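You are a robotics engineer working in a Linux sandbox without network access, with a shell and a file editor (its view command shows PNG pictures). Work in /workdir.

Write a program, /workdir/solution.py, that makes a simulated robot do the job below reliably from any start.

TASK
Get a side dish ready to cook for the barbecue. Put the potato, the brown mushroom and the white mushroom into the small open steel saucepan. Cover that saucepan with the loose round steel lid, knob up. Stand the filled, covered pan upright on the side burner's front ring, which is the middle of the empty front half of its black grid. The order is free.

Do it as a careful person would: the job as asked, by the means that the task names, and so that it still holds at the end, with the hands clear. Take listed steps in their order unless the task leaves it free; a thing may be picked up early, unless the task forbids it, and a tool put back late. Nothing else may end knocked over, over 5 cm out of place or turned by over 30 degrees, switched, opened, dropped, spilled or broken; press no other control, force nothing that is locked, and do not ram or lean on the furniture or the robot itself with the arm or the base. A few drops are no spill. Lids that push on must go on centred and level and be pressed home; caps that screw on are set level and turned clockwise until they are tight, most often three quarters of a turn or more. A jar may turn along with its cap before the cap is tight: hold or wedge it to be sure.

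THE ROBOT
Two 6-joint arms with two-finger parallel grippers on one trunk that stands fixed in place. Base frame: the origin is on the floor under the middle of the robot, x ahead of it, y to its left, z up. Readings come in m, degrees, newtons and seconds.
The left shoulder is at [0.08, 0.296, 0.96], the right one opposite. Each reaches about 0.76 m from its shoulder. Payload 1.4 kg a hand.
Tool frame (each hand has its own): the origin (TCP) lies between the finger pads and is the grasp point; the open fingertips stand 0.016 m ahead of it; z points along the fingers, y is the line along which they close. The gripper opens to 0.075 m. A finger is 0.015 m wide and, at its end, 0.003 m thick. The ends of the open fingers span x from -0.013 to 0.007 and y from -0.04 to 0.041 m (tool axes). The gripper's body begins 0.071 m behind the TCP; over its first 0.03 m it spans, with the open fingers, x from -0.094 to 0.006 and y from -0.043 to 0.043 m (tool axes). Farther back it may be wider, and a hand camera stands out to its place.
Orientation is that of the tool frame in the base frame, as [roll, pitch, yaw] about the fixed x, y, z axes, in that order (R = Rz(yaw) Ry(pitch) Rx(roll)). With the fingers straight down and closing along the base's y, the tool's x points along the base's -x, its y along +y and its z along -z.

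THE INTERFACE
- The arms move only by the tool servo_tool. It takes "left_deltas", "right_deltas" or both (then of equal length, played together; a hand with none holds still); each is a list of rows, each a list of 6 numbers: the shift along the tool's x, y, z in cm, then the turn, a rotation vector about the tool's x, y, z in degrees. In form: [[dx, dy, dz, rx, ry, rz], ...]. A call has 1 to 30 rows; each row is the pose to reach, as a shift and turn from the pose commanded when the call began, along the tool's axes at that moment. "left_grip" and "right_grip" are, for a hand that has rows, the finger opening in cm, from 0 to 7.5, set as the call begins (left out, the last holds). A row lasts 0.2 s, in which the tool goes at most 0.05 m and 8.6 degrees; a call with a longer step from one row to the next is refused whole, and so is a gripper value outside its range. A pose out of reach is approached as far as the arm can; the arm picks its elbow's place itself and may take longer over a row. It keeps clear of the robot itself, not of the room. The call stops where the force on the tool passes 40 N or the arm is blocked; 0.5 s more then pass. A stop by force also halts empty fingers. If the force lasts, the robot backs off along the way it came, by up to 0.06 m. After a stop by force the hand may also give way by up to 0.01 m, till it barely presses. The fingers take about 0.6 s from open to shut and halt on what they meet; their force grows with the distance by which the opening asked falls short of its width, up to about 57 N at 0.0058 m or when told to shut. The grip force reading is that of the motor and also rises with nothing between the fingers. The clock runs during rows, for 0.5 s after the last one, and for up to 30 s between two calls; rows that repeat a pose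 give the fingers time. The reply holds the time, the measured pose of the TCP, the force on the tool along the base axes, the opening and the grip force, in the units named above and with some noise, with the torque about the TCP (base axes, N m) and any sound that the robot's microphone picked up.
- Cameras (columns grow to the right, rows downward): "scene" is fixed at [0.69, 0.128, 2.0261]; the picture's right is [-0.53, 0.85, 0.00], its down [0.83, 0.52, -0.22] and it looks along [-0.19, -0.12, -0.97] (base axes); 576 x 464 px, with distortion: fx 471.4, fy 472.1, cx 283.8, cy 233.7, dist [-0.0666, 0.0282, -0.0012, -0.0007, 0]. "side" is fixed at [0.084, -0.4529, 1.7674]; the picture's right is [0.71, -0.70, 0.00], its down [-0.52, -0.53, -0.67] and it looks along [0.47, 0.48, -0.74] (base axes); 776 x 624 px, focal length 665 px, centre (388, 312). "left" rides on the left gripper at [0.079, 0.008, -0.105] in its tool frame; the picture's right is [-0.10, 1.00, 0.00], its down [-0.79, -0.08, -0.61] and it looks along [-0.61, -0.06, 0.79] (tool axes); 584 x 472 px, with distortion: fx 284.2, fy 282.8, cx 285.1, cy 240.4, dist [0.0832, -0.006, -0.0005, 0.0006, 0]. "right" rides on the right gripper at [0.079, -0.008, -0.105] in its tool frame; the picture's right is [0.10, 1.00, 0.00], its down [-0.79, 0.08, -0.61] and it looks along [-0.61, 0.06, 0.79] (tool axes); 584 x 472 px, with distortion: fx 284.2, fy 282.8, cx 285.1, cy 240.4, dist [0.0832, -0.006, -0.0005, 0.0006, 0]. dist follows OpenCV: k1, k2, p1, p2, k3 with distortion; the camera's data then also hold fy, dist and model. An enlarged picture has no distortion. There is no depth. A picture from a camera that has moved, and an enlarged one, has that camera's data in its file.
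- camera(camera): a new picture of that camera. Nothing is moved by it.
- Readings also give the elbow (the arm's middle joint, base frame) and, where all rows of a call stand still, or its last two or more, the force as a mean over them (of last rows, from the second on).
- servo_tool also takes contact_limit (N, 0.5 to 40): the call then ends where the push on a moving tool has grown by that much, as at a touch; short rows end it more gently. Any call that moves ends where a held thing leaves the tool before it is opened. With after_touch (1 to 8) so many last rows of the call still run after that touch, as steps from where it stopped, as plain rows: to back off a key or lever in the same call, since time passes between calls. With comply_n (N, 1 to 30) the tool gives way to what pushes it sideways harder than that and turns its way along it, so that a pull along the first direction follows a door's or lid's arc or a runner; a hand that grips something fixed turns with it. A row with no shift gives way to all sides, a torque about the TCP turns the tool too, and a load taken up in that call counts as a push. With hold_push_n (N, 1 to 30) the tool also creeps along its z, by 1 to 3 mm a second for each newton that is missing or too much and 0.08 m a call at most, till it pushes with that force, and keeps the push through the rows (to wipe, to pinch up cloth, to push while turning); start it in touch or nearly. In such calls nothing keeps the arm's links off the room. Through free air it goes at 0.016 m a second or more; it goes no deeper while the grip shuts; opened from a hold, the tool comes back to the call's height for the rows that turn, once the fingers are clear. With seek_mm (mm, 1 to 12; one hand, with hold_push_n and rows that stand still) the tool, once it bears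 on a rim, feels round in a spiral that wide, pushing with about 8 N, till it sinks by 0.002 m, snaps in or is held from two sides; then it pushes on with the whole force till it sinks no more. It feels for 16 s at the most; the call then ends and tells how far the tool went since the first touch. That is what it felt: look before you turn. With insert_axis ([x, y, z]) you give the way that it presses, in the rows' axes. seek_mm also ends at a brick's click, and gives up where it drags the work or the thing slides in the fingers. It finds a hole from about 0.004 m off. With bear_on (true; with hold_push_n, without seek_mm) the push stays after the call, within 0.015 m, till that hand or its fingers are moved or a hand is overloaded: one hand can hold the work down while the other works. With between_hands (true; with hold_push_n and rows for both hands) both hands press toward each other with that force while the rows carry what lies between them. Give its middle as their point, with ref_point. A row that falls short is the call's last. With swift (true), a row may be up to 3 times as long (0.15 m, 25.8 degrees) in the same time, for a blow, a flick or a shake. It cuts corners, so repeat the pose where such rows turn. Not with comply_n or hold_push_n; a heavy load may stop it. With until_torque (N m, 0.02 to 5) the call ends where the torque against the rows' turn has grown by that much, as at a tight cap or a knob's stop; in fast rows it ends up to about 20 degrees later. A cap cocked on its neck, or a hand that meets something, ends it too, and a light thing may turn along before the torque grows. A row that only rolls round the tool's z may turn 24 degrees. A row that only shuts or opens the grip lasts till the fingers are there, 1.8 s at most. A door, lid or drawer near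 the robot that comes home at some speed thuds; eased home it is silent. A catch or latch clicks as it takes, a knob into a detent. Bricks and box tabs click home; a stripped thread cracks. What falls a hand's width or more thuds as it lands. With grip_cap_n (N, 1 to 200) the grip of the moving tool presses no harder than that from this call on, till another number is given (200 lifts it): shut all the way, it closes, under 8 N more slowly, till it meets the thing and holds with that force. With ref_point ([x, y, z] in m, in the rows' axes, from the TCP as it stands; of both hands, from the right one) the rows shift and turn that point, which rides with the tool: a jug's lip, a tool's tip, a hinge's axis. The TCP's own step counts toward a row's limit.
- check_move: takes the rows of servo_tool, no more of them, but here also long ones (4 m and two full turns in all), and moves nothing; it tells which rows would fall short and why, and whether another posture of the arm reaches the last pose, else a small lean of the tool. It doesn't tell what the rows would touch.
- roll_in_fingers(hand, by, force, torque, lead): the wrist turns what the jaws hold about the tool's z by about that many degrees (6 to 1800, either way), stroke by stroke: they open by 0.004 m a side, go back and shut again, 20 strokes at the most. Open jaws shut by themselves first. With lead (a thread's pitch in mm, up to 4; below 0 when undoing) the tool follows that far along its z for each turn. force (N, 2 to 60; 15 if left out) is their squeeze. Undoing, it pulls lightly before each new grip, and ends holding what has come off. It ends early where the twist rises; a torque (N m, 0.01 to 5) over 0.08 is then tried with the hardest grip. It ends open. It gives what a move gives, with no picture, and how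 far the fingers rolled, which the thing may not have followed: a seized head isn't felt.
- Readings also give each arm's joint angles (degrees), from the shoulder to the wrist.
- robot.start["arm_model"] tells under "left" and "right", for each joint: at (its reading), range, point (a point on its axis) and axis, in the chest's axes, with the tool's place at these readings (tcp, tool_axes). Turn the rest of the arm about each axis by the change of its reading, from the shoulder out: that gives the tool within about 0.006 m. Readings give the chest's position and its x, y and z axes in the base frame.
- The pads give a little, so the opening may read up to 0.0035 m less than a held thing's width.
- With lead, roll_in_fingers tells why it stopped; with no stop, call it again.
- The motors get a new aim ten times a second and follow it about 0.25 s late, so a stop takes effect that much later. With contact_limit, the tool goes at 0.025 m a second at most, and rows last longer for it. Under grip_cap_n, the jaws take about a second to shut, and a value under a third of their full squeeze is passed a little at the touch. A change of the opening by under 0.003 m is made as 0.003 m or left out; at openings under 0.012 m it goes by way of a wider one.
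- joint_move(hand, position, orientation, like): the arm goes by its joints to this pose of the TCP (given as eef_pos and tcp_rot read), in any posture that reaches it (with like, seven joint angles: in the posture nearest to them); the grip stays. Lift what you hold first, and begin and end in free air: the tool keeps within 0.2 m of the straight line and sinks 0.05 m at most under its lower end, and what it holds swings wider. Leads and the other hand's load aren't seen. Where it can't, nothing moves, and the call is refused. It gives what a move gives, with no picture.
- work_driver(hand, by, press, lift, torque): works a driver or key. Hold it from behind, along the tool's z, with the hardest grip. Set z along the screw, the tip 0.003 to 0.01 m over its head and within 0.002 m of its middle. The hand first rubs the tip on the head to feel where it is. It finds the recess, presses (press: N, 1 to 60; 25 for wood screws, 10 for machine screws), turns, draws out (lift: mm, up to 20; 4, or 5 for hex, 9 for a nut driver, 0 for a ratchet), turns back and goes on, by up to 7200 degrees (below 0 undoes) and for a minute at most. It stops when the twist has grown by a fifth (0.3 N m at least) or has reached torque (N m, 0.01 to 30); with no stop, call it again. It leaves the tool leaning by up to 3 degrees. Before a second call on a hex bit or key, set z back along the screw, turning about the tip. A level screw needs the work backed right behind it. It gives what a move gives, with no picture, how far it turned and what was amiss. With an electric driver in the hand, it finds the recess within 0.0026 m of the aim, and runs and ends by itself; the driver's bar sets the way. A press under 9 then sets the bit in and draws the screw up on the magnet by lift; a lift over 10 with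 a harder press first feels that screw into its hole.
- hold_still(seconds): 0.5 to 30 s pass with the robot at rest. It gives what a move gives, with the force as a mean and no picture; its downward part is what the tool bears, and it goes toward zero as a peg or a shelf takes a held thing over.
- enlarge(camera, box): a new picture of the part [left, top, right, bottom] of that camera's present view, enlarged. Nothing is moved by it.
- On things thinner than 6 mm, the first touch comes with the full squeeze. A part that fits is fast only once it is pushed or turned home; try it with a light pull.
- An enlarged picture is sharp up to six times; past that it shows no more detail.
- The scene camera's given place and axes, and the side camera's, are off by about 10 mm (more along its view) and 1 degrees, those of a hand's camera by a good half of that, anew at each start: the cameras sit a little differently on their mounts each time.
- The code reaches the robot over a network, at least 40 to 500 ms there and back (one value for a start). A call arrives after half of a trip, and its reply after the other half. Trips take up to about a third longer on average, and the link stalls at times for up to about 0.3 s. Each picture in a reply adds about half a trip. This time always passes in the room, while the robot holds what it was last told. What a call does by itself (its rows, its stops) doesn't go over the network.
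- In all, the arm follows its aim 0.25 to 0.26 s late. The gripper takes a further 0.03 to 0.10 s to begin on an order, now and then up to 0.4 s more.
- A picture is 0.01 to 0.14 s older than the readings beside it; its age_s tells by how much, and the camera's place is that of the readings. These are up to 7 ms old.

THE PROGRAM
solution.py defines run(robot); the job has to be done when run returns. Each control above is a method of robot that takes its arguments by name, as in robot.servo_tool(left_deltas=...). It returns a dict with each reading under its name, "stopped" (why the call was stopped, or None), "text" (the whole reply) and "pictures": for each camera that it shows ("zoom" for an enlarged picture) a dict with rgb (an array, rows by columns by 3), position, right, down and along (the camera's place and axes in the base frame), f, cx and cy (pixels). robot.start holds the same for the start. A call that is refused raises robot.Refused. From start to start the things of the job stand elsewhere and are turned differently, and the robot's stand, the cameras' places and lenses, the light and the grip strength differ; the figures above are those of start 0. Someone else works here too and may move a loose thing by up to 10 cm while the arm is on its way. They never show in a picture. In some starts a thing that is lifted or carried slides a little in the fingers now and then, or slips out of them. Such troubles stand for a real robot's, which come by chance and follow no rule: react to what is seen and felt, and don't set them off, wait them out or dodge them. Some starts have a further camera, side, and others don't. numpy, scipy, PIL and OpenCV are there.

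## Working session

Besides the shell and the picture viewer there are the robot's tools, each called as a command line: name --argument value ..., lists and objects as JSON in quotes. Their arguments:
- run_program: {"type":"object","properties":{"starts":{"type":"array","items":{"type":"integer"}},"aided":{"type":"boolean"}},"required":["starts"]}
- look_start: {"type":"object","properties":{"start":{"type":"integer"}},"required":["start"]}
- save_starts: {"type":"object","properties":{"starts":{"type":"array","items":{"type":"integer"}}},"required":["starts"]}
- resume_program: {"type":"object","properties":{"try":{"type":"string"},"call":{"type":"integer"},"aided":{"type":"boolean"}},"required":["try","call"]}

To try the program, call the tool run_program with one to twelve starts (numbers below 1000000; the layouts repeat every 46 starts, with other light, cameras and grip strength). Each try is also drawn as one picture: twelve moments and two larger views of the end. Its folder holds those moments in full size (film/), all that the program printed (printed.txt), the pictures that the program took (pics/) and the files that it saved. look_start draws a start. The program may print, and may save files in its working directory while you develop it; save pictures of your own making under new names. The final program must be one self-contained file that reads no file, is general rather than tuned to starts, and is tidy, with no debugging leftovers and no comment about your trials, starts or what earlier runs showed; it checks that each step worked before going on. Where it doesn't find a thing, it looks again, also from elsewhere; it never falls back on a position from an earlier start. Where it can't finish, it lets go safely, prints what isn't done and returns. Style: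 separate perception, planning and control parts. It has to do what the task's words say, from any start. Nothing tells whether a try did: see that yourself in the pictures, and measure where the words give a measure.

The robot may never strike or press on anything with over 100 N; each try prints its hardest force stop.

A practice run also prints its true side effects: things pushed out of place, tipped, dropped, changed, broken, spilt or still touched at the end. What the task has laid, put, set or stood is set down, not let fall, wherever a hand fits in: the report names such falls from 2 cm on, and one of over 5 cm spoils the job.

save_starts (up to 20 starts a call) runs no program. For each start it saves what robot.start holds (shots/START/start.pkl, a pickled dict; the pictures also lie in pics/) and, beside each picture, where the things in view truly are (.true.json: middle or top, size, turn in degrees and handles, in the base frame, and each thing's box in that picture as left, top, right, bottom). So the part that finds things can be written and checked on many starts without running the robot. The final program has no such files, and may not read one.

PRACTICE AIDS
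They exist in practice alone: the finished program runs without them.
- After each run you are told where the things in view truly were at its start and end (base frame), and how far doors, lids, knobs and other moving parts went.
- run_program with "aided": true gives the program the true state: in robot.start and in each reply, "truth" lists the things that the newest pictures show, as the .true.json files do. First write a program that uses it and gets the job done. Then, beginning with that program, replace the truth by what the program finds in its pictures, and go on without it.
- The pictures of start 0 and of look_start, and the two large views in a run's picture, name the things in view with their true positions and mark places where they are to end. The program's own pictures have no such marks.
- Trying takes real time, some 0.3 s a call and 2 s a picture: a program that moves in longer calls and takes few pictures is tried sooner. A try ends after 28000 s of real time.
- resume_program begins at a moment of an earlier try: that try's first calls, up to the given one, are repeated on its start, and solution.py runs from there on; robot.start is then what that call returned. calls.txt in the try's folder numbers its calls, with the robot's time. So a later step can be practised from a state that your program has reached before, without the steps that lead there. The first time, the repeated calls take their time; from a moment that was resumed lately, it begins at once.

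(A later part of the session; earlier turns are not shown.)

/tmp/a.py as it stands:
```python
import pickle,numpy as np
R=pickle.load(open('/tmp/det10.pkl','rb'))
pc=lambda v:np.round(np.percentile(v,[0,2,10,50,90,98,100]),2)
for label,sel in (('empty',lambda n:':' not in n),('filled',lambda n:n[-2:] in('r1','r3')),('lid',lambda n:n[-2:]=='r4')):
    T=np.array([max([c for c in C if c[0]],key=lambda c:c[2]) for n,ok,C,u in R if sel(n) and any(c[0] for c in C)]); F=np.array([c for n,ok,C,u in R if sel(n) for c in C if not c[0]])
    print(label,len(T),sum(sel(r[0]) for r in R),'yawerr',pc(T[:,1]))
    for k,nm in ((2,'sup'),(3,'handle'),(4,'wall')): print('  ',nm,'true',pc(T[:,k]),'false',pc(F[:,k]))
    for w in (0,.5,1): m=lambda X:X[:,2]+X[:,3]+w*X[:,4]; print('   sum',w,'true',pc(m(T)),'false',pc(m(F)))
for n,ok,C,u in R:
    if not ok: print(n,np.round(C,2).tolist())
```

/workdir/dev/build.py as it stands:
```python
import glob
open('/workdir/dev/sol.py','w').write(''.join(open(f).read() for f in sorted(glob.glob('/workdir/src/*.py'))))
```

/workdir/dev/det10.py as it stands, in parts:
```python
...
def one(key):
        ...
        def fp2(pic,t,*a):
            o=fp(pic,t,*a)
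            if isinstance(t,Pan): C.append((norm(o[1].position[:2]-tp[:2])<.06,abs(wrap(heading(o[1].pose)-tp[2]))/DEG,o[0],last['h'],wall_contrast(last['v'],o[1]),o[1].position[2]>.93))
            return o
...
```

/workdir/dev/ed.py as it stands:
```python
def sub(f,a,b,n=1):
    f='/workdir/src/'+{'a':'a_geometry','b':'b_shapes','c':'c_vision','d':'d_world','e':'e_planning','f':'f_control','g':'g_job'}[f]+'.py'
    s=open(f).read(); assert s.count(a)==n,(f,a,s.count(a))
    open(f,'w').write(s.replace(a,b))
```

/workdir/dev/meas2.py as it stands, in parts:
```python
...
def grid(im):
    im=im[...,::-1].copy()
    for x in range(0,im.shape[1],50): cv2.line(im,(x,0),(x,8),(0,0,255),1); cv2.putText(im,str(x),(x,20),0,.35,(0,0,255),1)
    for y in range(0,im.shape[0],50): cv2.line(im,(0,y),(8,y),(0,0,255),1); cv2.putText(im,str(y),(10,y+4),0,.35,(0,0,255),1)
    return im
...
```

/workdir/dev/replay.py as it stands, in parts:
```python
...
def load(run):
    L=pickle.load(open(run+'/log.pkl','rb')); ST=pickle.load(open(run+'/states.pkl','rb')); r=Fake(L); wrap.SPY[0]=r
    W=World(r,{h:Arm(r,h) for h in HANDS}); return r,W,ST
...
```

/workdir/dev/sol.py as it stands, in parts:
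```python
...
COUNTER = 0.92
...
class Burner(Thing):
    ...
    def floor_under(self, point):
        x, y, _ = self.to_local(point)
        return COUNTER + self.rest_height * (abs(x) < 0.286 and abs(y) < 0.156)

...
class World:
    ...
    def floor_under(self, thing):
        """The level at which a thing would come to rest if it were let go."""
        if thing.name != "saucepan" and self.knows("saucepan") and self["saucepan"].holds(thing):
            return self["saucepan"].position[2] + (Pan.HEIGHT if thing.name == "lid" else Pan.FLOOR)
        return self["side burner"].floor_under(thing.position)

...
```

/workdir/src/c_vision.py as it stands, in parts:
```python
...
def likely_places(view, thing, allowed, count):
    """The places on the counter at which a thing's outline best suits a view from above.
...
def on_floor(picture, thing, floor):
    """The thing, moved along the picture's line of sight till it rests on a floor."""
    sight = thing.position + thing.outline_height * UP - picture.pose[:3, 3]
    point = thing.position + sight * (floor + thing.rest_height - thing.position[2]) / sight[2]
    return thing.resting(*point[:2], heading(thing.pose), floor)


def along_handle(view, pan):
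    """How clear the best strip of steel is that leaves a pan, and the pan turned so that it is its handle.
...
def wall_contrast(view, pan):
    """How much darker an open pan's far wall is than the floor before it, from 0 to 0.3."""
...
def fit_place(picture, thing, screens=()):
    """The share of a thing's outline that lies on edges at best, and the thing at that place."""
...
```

```bash
cd /workdir && PYTHONPATH=dev python3 - <<'E'
from ed import sub
sub('c','''    middles = (steel[:, :, 5:-7] + steel[:, :, 6:-6] + steel[:, :, 7:-5]) / 3
    ridges = (middles - np.maximum(steel[:, :, :-12], steel[:, :, 12:])).max(axis=-1)
    merits = np.clip(ridges, -0.1, 0.25).mean(axis=1)
    merits = merits[:, 3:-3].max(axis=1) + 0.2 * merits[:, 6]
''','''    middles = np.minimum(steel[:, :, 4:-8] + steel[:, :, 5:-7], steel[:, :, 7:-5] + steel[:, :, 8:-4]) / 2
    ridges = (middles - np.maximum(steel[:, :, :-12], steel[:, :, 12:])).max(axis=-1)
    merits = np.clip(ridges, -0.1, 0.25).mean(axis=1)
    merits = merits[:, 3:-3].max(axis=1) + 0.2 * merits[:, 6]
''')
sub('c','''def at_front_end(''','''def rate_place(picture, view, thing, floor, screens):
    """The merit of a likely place and the thing fitted to it; a pan also needs a handle and a dark wall."""
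    if not isinstance(thing, Pan):
        return fit_place(picture, on_floor(picture, thing, floor), screens)
    pan = on_floor(picture, thing, floor)
    for _ in range(2):
        handle, pan = along_handle(view, pan)
        support, pan = fit_place(picture, pan, screens)
    return support + 0.6 * (handle + (0.2 if pan.lid else wall_contrast(view, pan)) - 0.45), pan


def at_front_end(''')
sub('d','''            """A pan needs a handle, and any outline finds some edges on the grid."""
            floor = burner.floor_under(place.position)
            handle, place = along_handle(view, place) if isinstance(place, Pan) else (0.1, place)
            support, place = fit_place(picture, on_floor(picture, place, floor), others)
            return support + handle - 0.1 - 0.15 * (floor > COUNTER), place
''','''            """Any outline finds some edges on the grid."""
            floor = burner.floor_under(place.position)
            merit, place = rate_place(picture, view, place, floor, others)
            return merit - 0.15 * (floor > COUNTER), place
''')
sub('d','''likely_places(view, self.things[name], allowed, 3))''','''likely_places(view, self.things[name], allowed, 6 if name == "saucepan" else 3))''')
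E
python3 dev/build.py; python3 - <<'E'
s=open('/workdir/dev/det10.py').read()
s=s.replace("            if isinstance(t,Pan): C.append(","            last['n']=last.get('n',0)+isinstance(t,Pan)\n            if isinstance(t,Pan) and last['n']%2==0: C.append(")
open('/workdir/dev/det10.py','w').write(s)
E
OMP_NUM_THREADS=1 timeout 575 python3 dev/det10.py && python3 /tmp/a.py | grep -v "sum 0 "
```

```text
214 bad: [('6', []), ('94', ['white mushroom']), ('054_6:157:r3', ['saucepan']), ('054_6:240:r4', ['saucepan']), ('055_26:265:r4', ['saucepan'])]
empty 136 136 yawerr [ 0.03  0.03  0.1   0.57  1.3   1.94 14.8 ]
   sup true [0.56 0.65 0.69 0.77 0.83 0.85 0.88] false [0.17 0.26 0.34 0.44 0.61 0.76 0.88]
   handle true [0.1  0.13 0.19 0.26 0.3  0.3  0.3 ] false [0.   0.01 0.03 0.09 0.17 0.24 0.3 ]
   wall true [0.17 0.25 0.29 0.3  0.3  0.3  0.3 ] false [0.   0.01 0.02 0.09 0.17 0.2  0.28]
   sum 0.5 true [0.87 1.03 1.06 1.16 1.25 1.28 1.33] false [0.28 0.37 0.46 0.59 0.73 0.85 1.03]
   sum 1 true [1.02 1.16 1.21 1.31 1.4  1.43 1.48] false [0.28 0.41 0.49 0.64 0.8  0.92 1.08]
filled 54 54 yawerr [0.03 0.05 0.18 0.93 1.94 2.51 4.89]
   sup true [0.49 0.61 0.68 0.75 0.8  0.82 0.83] false [0.2  0.26 0.31 0.4  0.49 0.52 0.54]
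   handle true [0.1  0.1  0.15 0.28 0.3  0.3  0.3 ] false [0.04 0.05 0.06 0.11 0.2  0.27 0.28]
   wall true [0.08 0.09 0.13 0.27 0.3  0.3  0.3 ] false [0.   0.01 0.03 0.11 0.18 0.21 0.22]
   sum 0.5 true [0.79 0.93 0.97 1.1  1.22 1.25 1.26] false [0.34 0.37 0.45 0.57 0.74 0.81 0.84]
   sum 1 true [0.9  1.   1.07 1.21 1.35 1.4  1.4 ] false [0.36 0.41 0.49 0.61 0.82 0.88 0.93]
lid 24 24 yawerr [5.0000e-02 5.0000e-02 7.0000e-02 6.4000e-01 2.5300e+00 9.5830e+01
 1.7518e+02]
   sup true [0.62 0.68 0.74 0.79 0.82 0.85 0.86] false [0.16 0.19 0.25 0.35 0.43 0.48 0.51]
   handle true [0.1  0.12 0.17 0.24 0.29 0.3  0.3 ] false [0.03 0.04 0.05 0.11 0.21 0.25 0.28]
   wall true [0.   0.   0.01 0.04 0.08 0.1  0.11] false [0.   0.01 0.04 0.11 0.17 0.19 0.2 ]
   sum 0.5 true [0.76 0.85 0.97 1.04 1.11 1.14 1.16] false [0.26 0.31 0.37 0.51 0.64 0.7  0.74]
   sum 1 true [0.8  0.87 0.98 1.07 1.12 1.14 1.16] false [0.26 0.36 0.42 0.56 0.71 0.77 0.79]
6 [[0.0, 20.98, 0.82, 0.03, 0.08, 0.0], [1.0, 14.8, 0.56, 0.16, 0.3, 0.0], [0.0, 92.47, 0.47, 0.14, 0.04, 0.0], [0.0, 94.47, 0.51, 0.17, 0.16, 0.0], [0.0, 154.79, 0.39, 0.05, 0.06, 1.0], [0.0, 100.33, 0.48, 0.08, 0.16, 0.0]]
054_6:157:r3 [[1.0, 4.89, 0.49, 0.19, 0.21, 0.0], [0.0, 93.59, 0.46, 0.2, 0.18, 0.0], [0.0, 101.21, 0.39, 0.09, 0.2, 0.0], [0.0, 166.19, 0.43, 0.12, 0.15, 1.0], [0.0, 11.63, 0.39, 0.09, 0.19, 1.0], [0.0, 91.38, 0.47, 0.18, 0.14, 0.0]]
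054_6:240:r4 [[1.0, 175.18, 0.62, 0.1, 0.07, 1.0], [0.0, 172.03, 0.48, 0.09, 0.19, 0.0], [0.0, 172.93, 0.43, 0.07, 0.18, 0.0], [0.0, 91.64, 0.35, 0.05, 0.18, 1.0], [0.0, 90.01, 0.3, 0.13, 0.14, 0.0], [0.0, 172.58, 0.4, 0.08, 0.12, 0.0]]
055_26:265:r4 [[1.0, 0.05, 0.74, 0.19, 0.09, 1.0], [0.0, 33.62, 0.17, 0.18, 0.02, 0.0], [0.0, 112.25, 0.41, 0.14, 0.12, 1.0], [0.0, 124.22, 0.28, 0.05, 0.17, 1.0], [0.0, 3.72, 0.31, 0.06, 0.1, 1.0], [0.0, 116.86, 0.29, 0.2, 0.04, 0.0]]
```

```bash
cd /workdir && python3 - <<'E'
import cv2,pickle,numpy as np
g=lambda d:d['pictures']['scene']['rgb'][...,::-1]
L=pickle.load(open('runs/054_start6/log.pkl','rb'))
ims=[g(L[0][2]),g(L[240][2]),g(pickle.load(open('shots/94/start.pkl','rb')))]
cv2.imwrite('/tmp/v.png',np.hstack([cv2.resize(i,(576,464)) for i in ims]))
E
```

```text
(no output)
```

View /tmp/v.png

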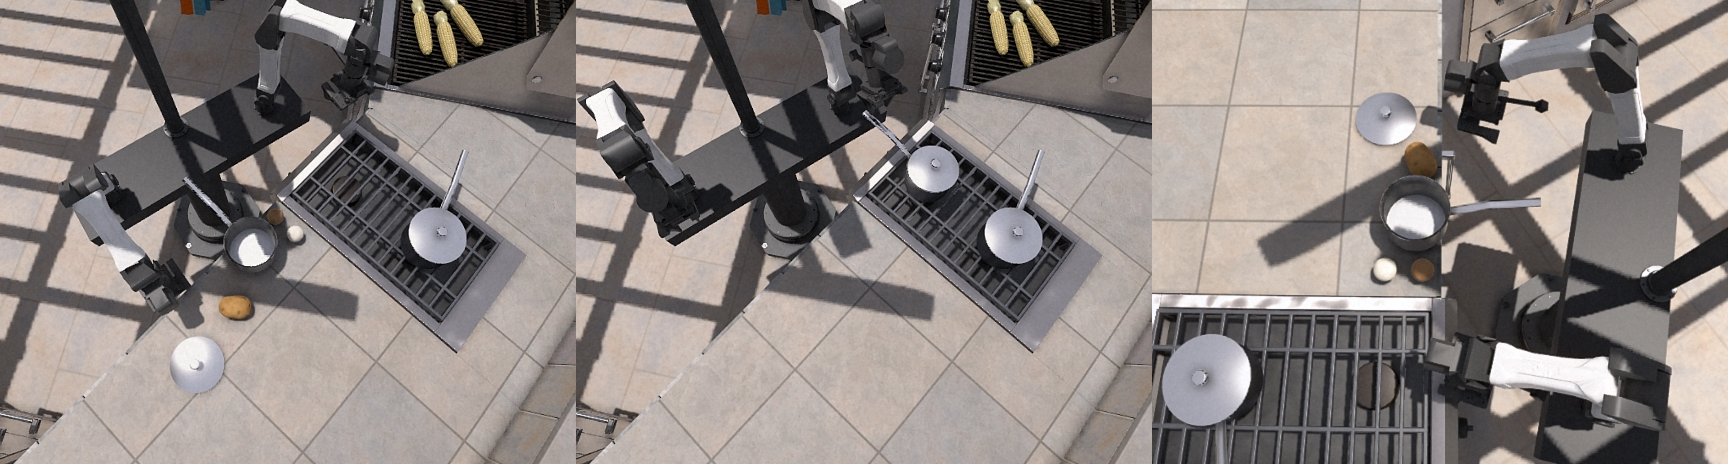

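```bash
cd /workdir && wc -l src/*.py && cat src/g_job.py
```

```text
  183 src/a_geometry.py
  425 src/b_shapes.py
  324 src/c_vision.py
  302 src/d_world.py
  352 src/e_planning.py
  127 src/f_control.py
  341 src/g_job.py
 2054 total


class Worker:
    """One hand at work: it takes things up and sets them down, guided by the cameras."""
    LOOKOUT = np.array([0, -20, 90, 82, 0, 0]) * DEG
    WORST_COST, HEAVY, SLACK = 150, 5.0, 0.45

    def __init__(self, world, hand):
        self.world, self.hand, self.arm = world, hand, world.arms[hand]
        self.way_out, self.opening = None, Gripper.WIDE
        self.awake = self.at_rest = self.alarmed = False

    def get_ready(self):
        if not self.awake:
            self.wake()
        elif not self.at_rest:
            self.recover()

    def wake(self):
        """Brings the hand up to its lookout and calibrates its camera."""
        arm, world = self.arm, self.world
        world.calibrate_mount(self.hand, world.robot.start["pictures"][self.hand])
        if arm.pose[2, 3] < 0.97:
            arm.move(drawn_back(self.hand, arm.pose, 0.02, 0.985 - arm.pose[2, 3]), 0.12)
        self.park()
        world.calibrate_mount(self.hand, world.robot.camera(camera=self.hand)["pictures"][self.hand])
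        self.awake = True

    def way(self, start, end):
        arm, world = self.arm, self.world
        load = world.things.get(arm.load)
        return plan_way(self.hand, start, end, round(arm.opening, 2), world.standing(), load, arm.grip)[1]

    def park(self, swing=0.0):
        self.arm.bias, self.way_out, self.at_rest = np.zeros(6), None, False
        self.arm.follow(self.way(self.arm.pose, forward(self.hand, self.LOOKOUT + [swing, 0, 0, 0, 0, 0])))
        self.arm.anchor()
        self.at_rest = True

    def step_aside(self, angle):
        """Swings the arm outward about its base, so that it hides other things and sees other things."""
        arm, swing = self.arm, angle if self.hand == "left" else -angle
        if not arm.load:
            self.park(swing)
        elif arm.weight < self.HEAVY:
            base = shift(*ARM_BASE[self.hand])
            high = lifted(self.hand, arm.pose, 0.01, max(COUNTER + 0.19 - arm.pose[2, 3], 0))
            arm.move(high)
            arm.follow(base @ turn("z", np.linspace(0, swing, 12)) @ inverse(base) @ high)

    def watch(self, name, overhead=False):
        """Corrects the estimates round a thing. A doubt of the hand's camera alone is heeded once."""
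        close = self.world.look_at(name, self.hand) if name != "side burner" else None
        above = self.world.look_at(name, "scene") if overhead or close is False else None
        if above is False or close is False and above is None and not self.alarmed:
            self.alarmed = True
            raise Trouble(f"the {name} is not where it was")

    def revise(self, family, row):
        cost, row = replan(family, row)
        if cost > self.WORST_COST:
            raise Trouble(f"the {family.name} cannot be moved as planned")
        return row

    def go(self, pose, speed=0.05):
        self.arm.move(pose, speed)
        self.arm.settle(pose)

    def holds(self, name):
        """Whether the fingers press on something of the thing's width."""
        return 0.68 < self.arm.opening / self.world[name].width < 1.25 and self.arm.presses(self.SLACK)

    def approach(self, family, row):
        """Brings the hand to the thing in stages, with a look after each; returns the revised row."""
        arm, name = self.arm, family.name

        def stage(fraction):
            target, stand_off = family.poses(row[None])
            return between(stand_off[0], target[0], [fraction])[0]

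        self.opening, self.at_rest = family.opening, False
        arm.set_fingers(self.opening)
        way = self.way(arm.pose, stage(0))
        arm.follow(way[:max(np.argmax(norm(way[:, :3, 3] - way[-1, :3, 3]) < 0.08), 2)])
        self.watch(name, overhead=True)
        row = self.revise(family, row)
        arm.follow(self.way(arm.pose, stage(0)))
        arm.settle(stage(0))
        self.watch(name, overhead=True)
        row = self.revise(family, row)
        self.way_out = stage(0)
        for fraction in (0.5, 1):
            self.go(stage(fraction))
            self.watch(name)
        arm.settle(stage(1))
        return row

    def slide(self, slide, row):
        arm, world = self.arm, self.world
        row = self.approach(slide, row)
        pull = slide.pulls(row[None])[0]
        nip, stand_off = (poses[0] for poses in slide.poses(row[None]))
        arm.set_fingers(0, slide.SQUEEZE)
        if not 0.005 < arm.opening < 0.022:
            raise Trouble("the fingers did not close on the lid")
        world.put(world["lid"].at(pull @ world["lid"].pose), spread(10, 1, 1, 3))
        self.way_out = None
        arm.move(pull @ nip, 0.04)
        arm.set_fingers(self.opening)
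        arm.move(pull @ stand_off)
        self.park()

    def transfer(self, transfer, row):
        row = self.approach(transfer, row)
        self.grip(transfer.name)
        self.deliver(transfer.place, transfer.split(row)[1])

    def deliver(self, place, row=None):
        self.at_rest = False
        self.set_down(place, self.carry_to(place, row))
        self.park()
        self.alarmed = False

    def grip(self, name):
        """Closes the fingers, which centres the thing between them."""
        arm, world, thing = self.arm, self.world, self.world[name]
        if thing.soft_width:
            arm.pinch(thing.soft_width)
        else:
            arm.set_fingers(0, thing.squeeze)
        if not self.holds(name):
            raise Trouble(f"the fingers did not close on the {name}")
        grip = inverse(arm.pose) @ thing.pose
        held_point = min(carry(grip, thing.grip_points(np.linspace(0, 1, 21))), key=norm)
        arm.grip, arm.load = shift(0, -held_point[1], 0) @ grip, name
        world.belief.reset(name, 2.5 * thing.creep)
        world.look_at(name, self.hand)

    def carry_to(self, place, row):
        """Lifts the thing and takes it to the entry of its place; a heavy one without a halt."""
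        arm, thing = self.arm, self.world[self.arm.load]
        cost, row = plan(place) if row is None else replan(place, row)
        if cost > 4:
            cost, row = min((cost, row), plan(place), key=lambda option: option[0])
        if cost > self.WORST_COST:
            raise Trouble(f"the {thing.name} cannot be set down as it is held")
        heavy = thing.weight > self.HEAVY
        clear = lifted(self.hand, arm.pose, 0.005, 0.065 if heavy else 0.035)
        way = self.way(clear, place.poses(row[None])[1][0])
        arm.weight, arm.weight_point = thing.weight, carry(arm.grip, thing.weight_point[None])[0]
        self.way_out = None
        self.world.belief.loosen(thing.name, 1.5 * thing.creep)
        arm.follow(np.vstack([between(arm.pose, clear, np.linspace(0, 0.9, 8)), way]), at_once=heavy)
        return row

    def set_down(self, place, row):
        """Lowers the thing in stages, with a look before each; a heavy one is let go only once it stands."""
        arm, world, name = self.arm, self.world, self.arm.load
        heavy = arm.weight > self.HEAVY

        def stage(fraction):
            release, entry = place.poses(row[None])
            return between(entry[0], release[0], [fraction])[0]

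        for fraction in (0, 0.45, 0.75) if heavy else (0, 0.5, 0.85, 1):
            if not self.holds(name):
                raise Trouble(f"the {name} has slipped out")
            self.watch(place.base, overhead=fraction == 0 or not isinstance(place, IntoPan))
            row = self.revise(place, row)
            self.way_out = stage(0)
            self.go(stage(fraction), 0.04)
        self.watch(place.base, overhead=not isinstance(place, IntoPan))
        if heavy:
            arm.weight, arm.bias = 0.0, np.zeros(6)
            arm.move(stage(1), 0.02)
            arm.relax()
        else:
            arm.settle(stage(1))
        self.way_out = place.exits(arm.pose, stage(0))
        self.opening = max(place.opening, arm.opening + place.LOOSENING)
        self.let_go(place.rest_level(world[name].pose))
        arm.move(self.way_out)

    def let_go(self, level):
        """Opens the fingers; the thing is expected at that level under them."""
        arm, world = self.arm, self.world
        thing = world[arm.load].tumbled()
        arm.load, arm.weight = None, 0.0
        world.put(thing.resting(*thing.position[:2], heading(thing.pose), level - thing.rest_height), thing.unrest)
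        if world.knows("saucepan"):
            world.stow_vegetables()
        arm.set_fingers(self.opening)

    def recover(self):
        """After trouble: finds out whether the hand still holds its thing, and backs away."""
        arm, world = self.arm, self.world
        if arm.load:
            thing = world[arm.load]
            arm.wait(1.5)
            if not self.holds(thing.name):
                self.let_go(world.floor_under(thing) + thing.rest_height)
        else:
            arm.relax()
            arm.set_fingers(self.opening)
        way_out, self.way_out = self.way_out, None
        if way_out is not None:
            arm.move(way_out)
        if not arm.load:
            self.park()
        self.at_rest = True

    def put_away(self):
        """Frees the hand: it sets its thing on the counter, or else lowers it where it is."""
        arm, world = self.arm, self.world
        if arm.load:
            try:
                self.deliver(OnCounter(world, self.hand, arm.load))
            except (Trouble, world.robot.Refused):
                self.recover()
        if arm.load:
            thing = world[arm.load]
            level = world.floor_under(thing) + thing.rest_height
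            arm.weight = 0.0
            arm.move(raised(arm.pose, level - thing.position[2]), 0.03)
            self.way_out = arm.pose @ shift(0, 0, -0.06)
            self.let_go(level)
            self.recover()


# ----------------------------------------------------------------------------------------------
# The job
# ----------------------------------------------------------------------------------------------

class Job:
    MOST_STEPS, GOOD_COST, FAIR_COST = 18, 4, 8
    MUSHROOMS = ("brown mushroom", "white mushroom")

    def __init__(self, robot):
        self.world = World(robot, {hand: Arm(robot, hand) for hand in HANDS})
        self.workers = {hand: Worker(self.world, hand) for hand in HANDS}
        self.troubles = (Trouble, robot.Refused)
        self.easings = {"potato": 1, "lid": 3}

    def survey(self):
        """Finds all things; where one is not found, the arms step aside and the hands' cameras help."""
        world, fresh = self.world, not self.world.knows("side burner")
        for thing in world.standing("side burner"):
            world.belief.loosen(thing.name, spread(2, 0, 0, 2))
        for angle in np.array([0, 25, -20]) * DEG:
            if angle:
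                for worker in self.workers.values():
                    worker.step_aside(angle)
            world.search("scene")
            if world.is_standing("saucepan"):
                world.inspect_pan()
            for hand in HANDS:
                if angle and world.unknown():
                    world.search(hand)
            if not world.unknown():
                break
        else:
            raise Trouble("not found: " + ", ".join(world.unknown()))
        if fresh:
            for hand in HANDS:
                world.look_at("saucepan", hand)

    def open_steps(self):
        """What is not done yet, in order: each thing with the kind of its place."""
        world = self.world
        steps = [("potato", PotatoIntoPan), *((name, MushroomIntoPan) for name in self.MUSHROOMS), ("lid", OnPan)]
        steps = [(name, place_kind) for name, place_kind in steps if name not in world.riders]
        if not world.is_standing("saucepan") or norm(world["saucepan"].position - world["side burner"].ring) > 0.02:
            steps.append(("saucepan", OnRing))
        return steps

    def best_transfer(self, steps):
        """The cost, the row and the family of the best way to do one of some steps; the nearer hand comes first."""
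        options = []
        for name, place_kind in steps:
            distances = {hand: norm(self.world[name].position - ARM_BASE[hand]) for hand in HANDS}
            for rank, hand in enumerate(sorted(HANDS, key=distances.get)):
                if (rank == 0 or distances[hand] < 0.8) and all(option[0] > self.GOOD_COST for option in options):
                    transfer = Transfer(self.world, hand, name, place_kind)
                    options.append((*plan(transfer), transfer))
        return min(options, key=lambda option: option[0])

    def ease(self, name, hand, cost):
        """Slides a far lid nearer, or lays an awkward potato better; tells whether it did."""
        worker = self.workers[hand]
        if not self.easings.get(name) or self.world.floor_under(self.world[name]) > COUNTER:
            return False
        if name == "lid" and cost > self.GOOD_COST:
            family, act = Slide(self.world, hand), worker.slide
        elif name == "potato" and cost > self.FAIR_COST:
            family, act = Transfer(self.world, hand, name, OnCounter), worker.transfer
        else:
            return False
        easing_cost, row = plan(family)
        if easing_cost < cost:
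            act(family, row)
            self.easings[name] -= 1
        return easing_cost < cost

    def do_next(self, steps):
        for hand, worker in self.workers.items():
            if worker.arm.load:
                name = worker.arm.load
                return worker.deliver(dict(steps)[name](self.world, hand, name))
        cost, row, transfer = self.best_transfer([step for step in steps if step[1] is steps[0][1]])
        if not self.ease(transfer.name, transfer.hand, cost):
            if cost > Worker.WORST_COST:
                raise Trouble(f"the {transfer.name} is out of reach")
            self.workers[transfer.hand].transfer(transfer, row)

    def run(self):
        for _ in range(self.MOST_STEPS):
            try:
                for worker in self.workers.values():
                    worker.get_ready()
                self.survey()
                if not self.open_steps():
                    print("Done: the filled and covered saucepan stands on the front ring.")
                    return
                self.do_next(self.open_steps())
            except self.troubles as trouble:
                print(f"Trouble: {trouble}.")
        self.give_up()

    def give_up(self):
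        for worker in self.workers.values():
            try:
                worker.get_ready()
                worker.put_away()
            except self.troubles as trouble:
                print(f"Trouble: {trouble}.")
        for name, place_kind in self.open_steps():
            print(f"Not done: the {name} is not {place_kind.words}.")


def run(robot):
    Job(robot).run()
```

```bash
cd /workdir && cat src/e_planning.py
```

```text
# ----------------------------------------------------------------------------------------------
# Planning: grasps, placements and ways that the arms can reach and that touch nothing
# ----------------------------------------------------------------------------------------------

RANDOM = np.random.default_rng(0)


def minimise(cost, low, high, size=90, rounds=45, guess=None):
    """Differential evolution in a box; cost takes a stack of parameter rows."""
    pool = RANDOM.uniform(low, high, (8 * size, len(low)))
    if guess is not None:
        pool = guess + np.linspace(0, 1, len(pool))[:, None] * (pool - guess)
    costs = cost(pool)
    for _ in range(rounds):
        order = np.argsort(costs)[:size]
        pool, costs = pool[order], costs[order]
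        leader, first, second = (pool[RANDOM.integers(n, size=size)] for n in (size // 5, size, size))
        trial = pool + RANDOM.uniform(0.3, 0.9, (size, 1)) * (leader - pool + first - second)
        trial = np.clip(np.where(RANDOM.random(pool.shape) < 0.9, trial, pool), low, high)
        trial_costs = cost(trial)
        pool = np.where((trial_costs < costs)[:, None], trial, pool)
        costs = np.minimum(trial_costs, costs)
    return costs.min(), pool[np.argmin(costs)]


def strain(margin, wanted):
    """Nothing where a margin is as large as wanted, 1 where half of it is left, and steep from there."""
    missing = 2 * np.maximum(1 - margin / wanted, 0)
    return np.where(missing < 2, 0.5 * (missing ** 2 + missing ** 4), 18 * missing - 26)


def arm_strain(hand, poses, opening, obstacles, gaps):
    """The strain of reach and of clearance; gaps are those wanted for the fingers and for the rest of the arm."""
    joints, room = solve_joints(hand, poses)
    fingers = Gripper.finger_points(opening)
    body, body_radii = Gripper.body_balls()
    arm, arm_radii = arm_balls(hand, joints)
    rest = clearance(np.concatenate([carry(poses, body), arm], axis=-2), obstacles, np.r_[body_radii, arm_radii])
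    reach = strain(room - 2 * MM, 8 * MM) + np.maximum(1 - room / (25 * MM), 0) ** 2
    return reach + strain(clearance(carry(poses, fingers), obstacles), gaps[0]) + strain(rest, gaps[1])


def sag_strain(hand, poses, load, grips):
    """The robot takes an arm for blocked if it rests too far below its command."""
    joints = solve_joints(hand, poses)[0]
    commands = joints - sag(hand, joints, carry(grips, load.weight_point[None])[..., 0, :], load.weight)
    return strain(0.078 - norm(forward(hand, commands)[..., :3, 3] - poses[..., :3, 3]), 0.035)


def passage_cost(hand, inner, outer, opening, obstacles, gaps, load=None, grip=None):
    """The cost of the straight passage between a pose at a thing and one away from it, for stacks of both."""
    poses = between(inner, outer, (0, 0.18, 0.38, 0.58, 0.78, 1))
    cost = arm_strain(hand, poses, opening, obstacles, gaps)
    if load is not None:
        wanted = np.array([2, 4, 4, 5, 6, 10])[:, None] * MM
        cost += strain(clearance(carry(raised(poses, 3 * MM) @ grip, load.hull), obstacles), wanted)
    return 0.5 * cost.max(axis=0) + 0.5 * cost[0]


def pitched(hand, poses, angle):
    """The poses turned about their own origins so that the fingers point farther out from the arm's base."""
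    ray = poses[..., :3, 3] - ARM_BASE[hand]
    facing = turn("z", np.arctan2(ray[..., 1], ray[..., 0]))
    result = facing @ turn("y", -angle) @ np.swapaxes(facing, -1, -2) @ poses
    result[..., :3, 3] = poses[..., :3, 3]
    return result


def drawn_back(hand, poses, back, up):
    ray = unit((poses[..., :3, 3] - ARM_BASE[hand]) * [1, 1, 0])
    return shift(-back * ray[..., 0], -back * ray[..., 1], up) @ poses


def lifted(hand, pose, back, up):
    """The pose drawn back and raised, with the fingers turned outward as far as the arm's reach asks for."""
    options = pitched(hand, np.array([drawn_back(hand, pose, back, up)] * 13), np.arange(13) * 2 * DEG)
    return options[np.argmax(np.minimum(solve_joints(hand, options)[1], 6 * MM))]


class Pick:
    """A family of grasps: the hand's turn, the place in the fingers and the side from which it comes."""
    STAND_OFF, GAPS = 0.06, (6 * MM, 12 * MM)
    low = np.array([-130 * DEG, 0, -118 * DEG, -7 * MM, -12 * MM, 0, -50 * DEG, 0])
    high = np.array([130 * DEG, 100 * DEG, 118 * DEG, 0, 8 * MM, 1, 30 * DEG, 25 * DEG])
    steps = np.array([8 * DEG, 4 * DEG, 8 * DEG, MM, MM, 0.1, 5 * DEG, 3 * DEG])

    def __init__(self, world, hand, name):
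        self.world, self.hand, self.name = world, hand, name
        self.opening = min(world[name].width + 0.022, Gripper.WIDE)

    def poses(self, rows):
        """The hand's poses at the thing and at the stand-off from which it comes."""
        thing = self.world[self.name]
        yaw, tilt, roll, across, ahead, along, side, pitch = rows.T
        centres = carry(thing.pose, thing.grip_points(along))
        grasps = shift(*centres.T) @ tool_turn(yaw, tilt, roll) @ shift(-across, 0, -ahead)
        stand_offs = grasps @ shift(self.STAND_OFF * np.sin(side), 0, -self.STAND_OFF * np.cos(side))
        return grasps, pitched(self.hand, stand_offs, pitch)

    def cost(self, rows):
        thing, (grasps, stand_offs) = self.world[self.name], self.poses(rows)
        _, _, _, across, ahead, _, side, pitch = rows.T
        manner = ((across + 4 * MM) / (6 * MM)) ** 2 + ((ahead + 3 * MM) / (12 * MM)) ** 2 + 0.3 * side ** 2 + pitch ** 2
        view = strain(carry(grasps, Gripper.CAMERA[None])[:, 0, 2] - COUNTER - 0.01, 0.025)
        return (manner + view + thing.grip_cost(inverse(thing.pose) @ grasps)
                + passage_cost(self.hand, grasps, stand_offs, self.opening, self.world.standing(), self.GAPS))


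class Place:
    """A family of placements. Subclasses give the thing's poses, their cost and the rise to the entry above them.

    The last two numbers of a row tell how far the entry is drawn back and turned outward.
    """
    base, GAPS, LOOSENING = "side burner", (6 * MM, 14 * MM), 18 * MM

    def __init__(self, world, hand, name):
        self.world, self.hand, self.name = world, hand, name
        self.opening = min(world[name].width + self.LOOSENING, Gripper.WIDE)

    def poses(self, rows, grips=None):
        """The hand's poses at the release and at the entry."""
        goals = self.goals(rows)
        releases = goals @ inverse(self.world.arms[self.hand].grip if grips is None else grips)
        entries = drawn_back(self.hand, releases, rows[:, -2], self.rise(goals))
        return releases, pitched(self.hand, entries, rows[:, -1])

    def obstacles(self):
        return self.world.standing(self.name)

    def rise(self, goals):
        return 0.04

    def exits(self, releases, entries):
        return releases @ shift(0, 0, -0.06)

    def goal_cost(self, goals):
        return 0.0

    def rest_level(self, goals):
        """The height at which the thing comes to rest."""
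        return goals[..., 2, 3]

    def cost(self, rows, grips=None):
        grips = self.world.arms[self.hand].grip if grips is None else grips
        thing, obstacles = self.world[self.name], self.obstacles()
        releases, entries = self.poses(rows, grips)
        manner = (rows[:, -2] / 0.1) ** 2 + rows[:, -1] ** 2
        leaving = arm_strain(self.hand, self.exits(releases, entries), self.opening, obstacles, self.GAPS)
        return (manner + self.goal_cost(self.goals(rows)) + sag_strain(self.hand, entries, thing, grips) + 0.3 * leaving
                + passage_cost(self.hand, releases, entries, self.opening, obstacles, self.GAPS, thing, grips))


class IntoPan(Place):
    """As deep in the pan as the hand can go."""
    base, words, GAPS, LOOSENING = "saucepan", "in the saucepan", (4 * MM, 8 * MM), 7 * MM
    low = np.array([-0.043, -0.043, 0, -2 * np.pi, -40 * DEG, -40 * DEG, 0, 0])
    high = np.array([0.043, 0.043, 0.06, 2 * np.pi, 40 * DEG, 40 * DEG, 0.06, 30 * DEG])
    steps = np.array([6 * MM, 6 * MM, 8 * MM, 15 * DEG, 15 * DEG, 15 * DEG, 10 * MM, 4 * DEG])

    def obstacles(self):
        hollow = HollowPan("saucepan", self.world["saucepan"].pose)
        return self.world.standing(self.name, "saucepan") + [hollow] + self.world.contents()

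    def floor(self):
        """The pose of the thing when it stands in the middle of the empty pan."""
        return shift(*self.world["saucepan"].position + (Pan.FLOOR + self.world[self.name].rest_height) * UP)

    def goals(self, rows):
        x, y, height, yaw, roll, pitch = rows[:, :6].T
        return self.floor() @ shift(x, y, height) @ turn("z", yaw) @ turn("y", pitch) @ turn("x", roll)

    def rise(self, goals):
        return self.floor()[2, 3] + Pan.HEIGHT + 0.014 - goals[:, 2, 3]

    def exits(self, releases, entries):
        return entries

    def rest_level(self, goals):
        return self.floor()[2, 3]


class PotatoIntoPan(IntoPan):
    """To one side, so that the mushrooms find room beside it."""

    def goal_cost(self, goals):
        middle = inverse(goals) @ self.floor()
        crowding = np.maximum(0.018 - np.abs(middle[:, 1, 3]), 0) / 0.009
        return ((goals[:, 2, 3] - self.floor()[2, 3]) / 0.010) ** 2 + (lean(goals) / (30 * DEG)) ** 2 + crowding ** 2


class MushroomIntoPan(IntoPan):
    """By the wall, where it comes to lie low and, if it is the first, leaves a low place for the second."""
    BALL, ROUND = 0.023, Pan.BORE - 0.026

    def __init__(self, world, hand, name):
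        super().__init__(world, hand, name)
        contents = world.contents()
        spots = world["saucepan"].position + self.ROUND * spokes(72, -np.pi, np.pi)
        heights = np.arange(Pan.FLOOR + self.BALL, 0.13, 0.002)
        columns = spots[:, None, None] + heights[:, None, None] * UP
        rests = np.max(np.where(clearance(columns, contents) < self.BALL, heights, heights[0]), axis=1)
        apart = norm(spots[:, None] - spots) > 2.15 * self.BALL
        highest = np.maximum(rests, np.where(apart, rests, np.inf).min(axis=1)) if len(contents) < 2 else rests
        self.rests = rests + world["saucepan"].position[2]
        self.spot_costs = 3 * strain(Pan.HEIGHT - self.BALL - highest + 0.004, 0.025) + (rests - heights[0]) / 0.02

    def look_up(self, table, goals):
        offsets = goals - self.floor()
        spots = (np.arctan2(offsets[..., 1, 3], offsets[..., 0, 3]) + np.pi) / (2 * np.pi) * len(table) - 0.5
        return np.interp(spots, np.arange(len(table)), table, period=len(table))

    def rest_level(self, goals):
        return self.look_up(self.rests, goals)

    def goal_cost(self, goals):
        radius, fall = norm((goals - self.floor())[:, :2, 3]), goals[:, 2, 3] - self.rest_level(goals)
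        return (self.look_up(self.spot_costs, goals) + ((radius - self.ROUND) / 0.007) ** 2 + (fall / 0.009) ** 2
                + (lean(goals) / (50 * DEG)) ** 2)


class OnSpot(Place):
    """Level on a spot, and turned as little as the arm allows."""
    low, high = np.array([-2 * np.pi, 0, 0]), np.array([2 * np.pi, 0.03, 0])
    steps = np.array([10 * DEG, 10 * MM, DEG])

    def goals(self, rows):
        return shift(*self.spot()) @ turn("z", rows[:, 0])

    def goal_cost(self, goals):
        return (wrap(heading(goals) - heading(self.world[self.name].pose)) / (120 * DEG)) ** 2


class OnPan(OnSpot):
    base, words = "saucepan", "on the saucepan"
    high = np.array([2 * np.pi, 0.04, 8 * DEG])

    def spot(self):
        return self.world["saucepan"].position + Pan.HEIGHT * UP


class OnRing(OnSpot):
    words, LOOSENING = "on the front ring", 32 * MM

    def spot(self):
        return self.world["side burner"].ring


class OnCounter(Place):
    """On a free part of the counter where the hand can take the thing again with ease."""
    low, high = np.array([0.35, -0.7, -2 * np.pi, 0, 0]), np.array([0.9, 0.4, 2 * np.pi, 0.04, 10 * DEG])
    steps = np.array([5 * MM, 5 * MM, 10 * DEG, 10 * MM, 3 * DEG])

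    def goals(self, rows):
        return shift(rows[:, 0], rows[:, 1], COUNTER + self.world[self.name].rest_height) @ turn("z", rows[:, 2])

    def goal_cost(self, goals):
        thing, spots = self.world[self.name], goals[:, :3, 3]
        rays = (spots - ARM_BASE[self.hand]) * [1, 1, 0]
        askew = np.sum(unit(rays) * goals[:, :3, 1], axis=1) * isinstance(thing, Potato)
        return (((norm(rays) - 0.54) / 0.06) ** 2 + (askew / 0.4) ** 2 + (norm(spots - thing.position) / 0.25) ** 2
                + strain(self.world.room_for(thing, goals), 0.035))


class Transfer:
    """A family of grasps, each together with the placement that follows it."""

    def __init__(self, world, hand, name, place_kind):
        self.pick, self.place = pick, place = Pick(world, hand, name), place_kind(world, hand, name)
        self.world, self.hand, self.name, self.opening = world, hand, name, pick.opening
        self.low, self.high = np.r_[pick.low, place.low], np.r_[pick.high, place.high]
        self.steps = np.r_[pick.steps, place.steps]

    def split(self, rows):
        return np.split(rows, [len(Pick.low)], axis=-1)

    def poses(self, rows):
        return self.pick.poses(self.split(rows)[0])

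    def cost(self, rows):
        pick_rows, place_rows = self.split(rows)
        grips = inverse(self.pick.poses(pick_rows)[0]) @ self.world[self.name].pose
        return self.pick.cost(pick_rows) + self.place.cost(place_rows, grips)


class Slide:
    """A family of ways to draw a far lid nearer: the fingertips nip the near edge of its knob from above and below."""
    name, opening, SQUEEZE, GAPS = "lid", 0.025, 10.0, (6 * MM, 12 * MM)
    KNOB_PLACE, WANTED_RADIUS = np.array([2, 0, 19]) * MM, 0.63
    low, high = np.array([-130, 60, -100, -45]) * DEG, np.array([130, 82, 100, 45]) * DEG
    steps = np.array([8, 4, 5, 5]) * DEG

    def __init__(self, world, hand):
        self.world, self.hand = world, hand

    def poses(self, rows):
        knob = self.world["lid"].position + (Lid.KNOB_HEIGHT - 2 * MM) * UP
        nips = shift(*knob) @ tool_turn(*rows[:, :3].T) @ shift(*-self.KNOB_PLACE)
        return nips, nips @ shift(0, 0, -0.05)

    def pulls(self, rows):
        ray = (self.world["lid"].position - ARM_BASE[self.hand]) * [1, 1, 0]
        length = max(norm(ray) - self.WANTED_RADIUS, 0.03)
        return shift(*(turn("z", rows[:, 3])[:, :3, :3] @ unit(ray) * -length).T)

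    def cost(self, rows):
        (nips, stand_offs), pulls = self.poses(rows), self.pulls(rows)
        lid, others = self.world["lid"], self.world.standing("lid")
        manner = ((np.abs(rows[:, 2]) - 90 * DEG) / (5 * DEG)) ** 2 + ((rows[:, 1] - 75 * DEG) / (10 * DEG)) ** 2
        return (manner + (rows[:, 3] / (30 * DEG)) ** 2 + strain(self.world.room_for(lid, pulls @ lid.pose), 0.03)
                + passage_cost(self.hand, nips, stand_offs, self.opening, others, self.GAPS)
                + passage_cost(self.hand, pulls @ nips, pulls @ stand_offs, self.opening, others, self.GAPS))


def plan(family):
    """The cost and the row of the best member of a family."""
    return minimise(family.cost, family.low, family.high, rounds=7 * len(family.low))


def replan(family, row):
    """The cost and the row of the best member of a family near a given one, by what is known now."""
    low, high = np.maximum(family.low, row - family.steps), np.minimum(family.high, row + family.steps)
    return minimise(lambda rows: family.cost(rows) + 0.1 * np.sum(((rows - row) / family.steps) ** 2, axis=1),
                    low, high, size=30, rounds=20, guess=row)


def plan_way(hand, start, end, opening, obstacles, load=None, grip=None):
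    """Poses from start to end: a straight line in the joints, bowed so as to keep clear of things."""
    first, last = solve_joints(hand, np.array([start, end]))[0]

    def ways(rows, count):
        part = np.linspace(0, 1, count)[:, None, None]
        bows = np.sin(np.pi * part) * rows[:, :6] + 0.5 * np.sin(2 * np.pi * part) * rows[:, 6:]
        return first + part * (last - first) + bows

    def cost(rows):
        joints = ways(rows, 26)[1:-1]
        poses = forward(hand, joints)
        total = arm_strain(hand, poses, opening, obstacles, (20 * MM, 24 * MM))
        total += strain(joints[..., 2] - JOINT_LOW[2], 10 * DEG)
        if load is not None:
            total += strain(clearance(carry(poses @ grip, load.hull), obstacles), 18 * MM)
            total += load.stays_level * (lean(poses @ grip) / (6 * DEG)) ** 2
        return total.max(axis=0) + total.mean(axis=0) + np.sum(rows ** 2, axis=1)

    best = np.zeros(12)
    least = cost(best[None])[0]
    if least > 0.2:
        reach = np.tile([15, 25, 30, 30, 20, 25], 2) * DEG
        least, best = minimise(cost, -reach, reach, size=40, rounds=35, guess=best)
    return least, forward(hand, ways(best[None], 40)[:, 0])
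```

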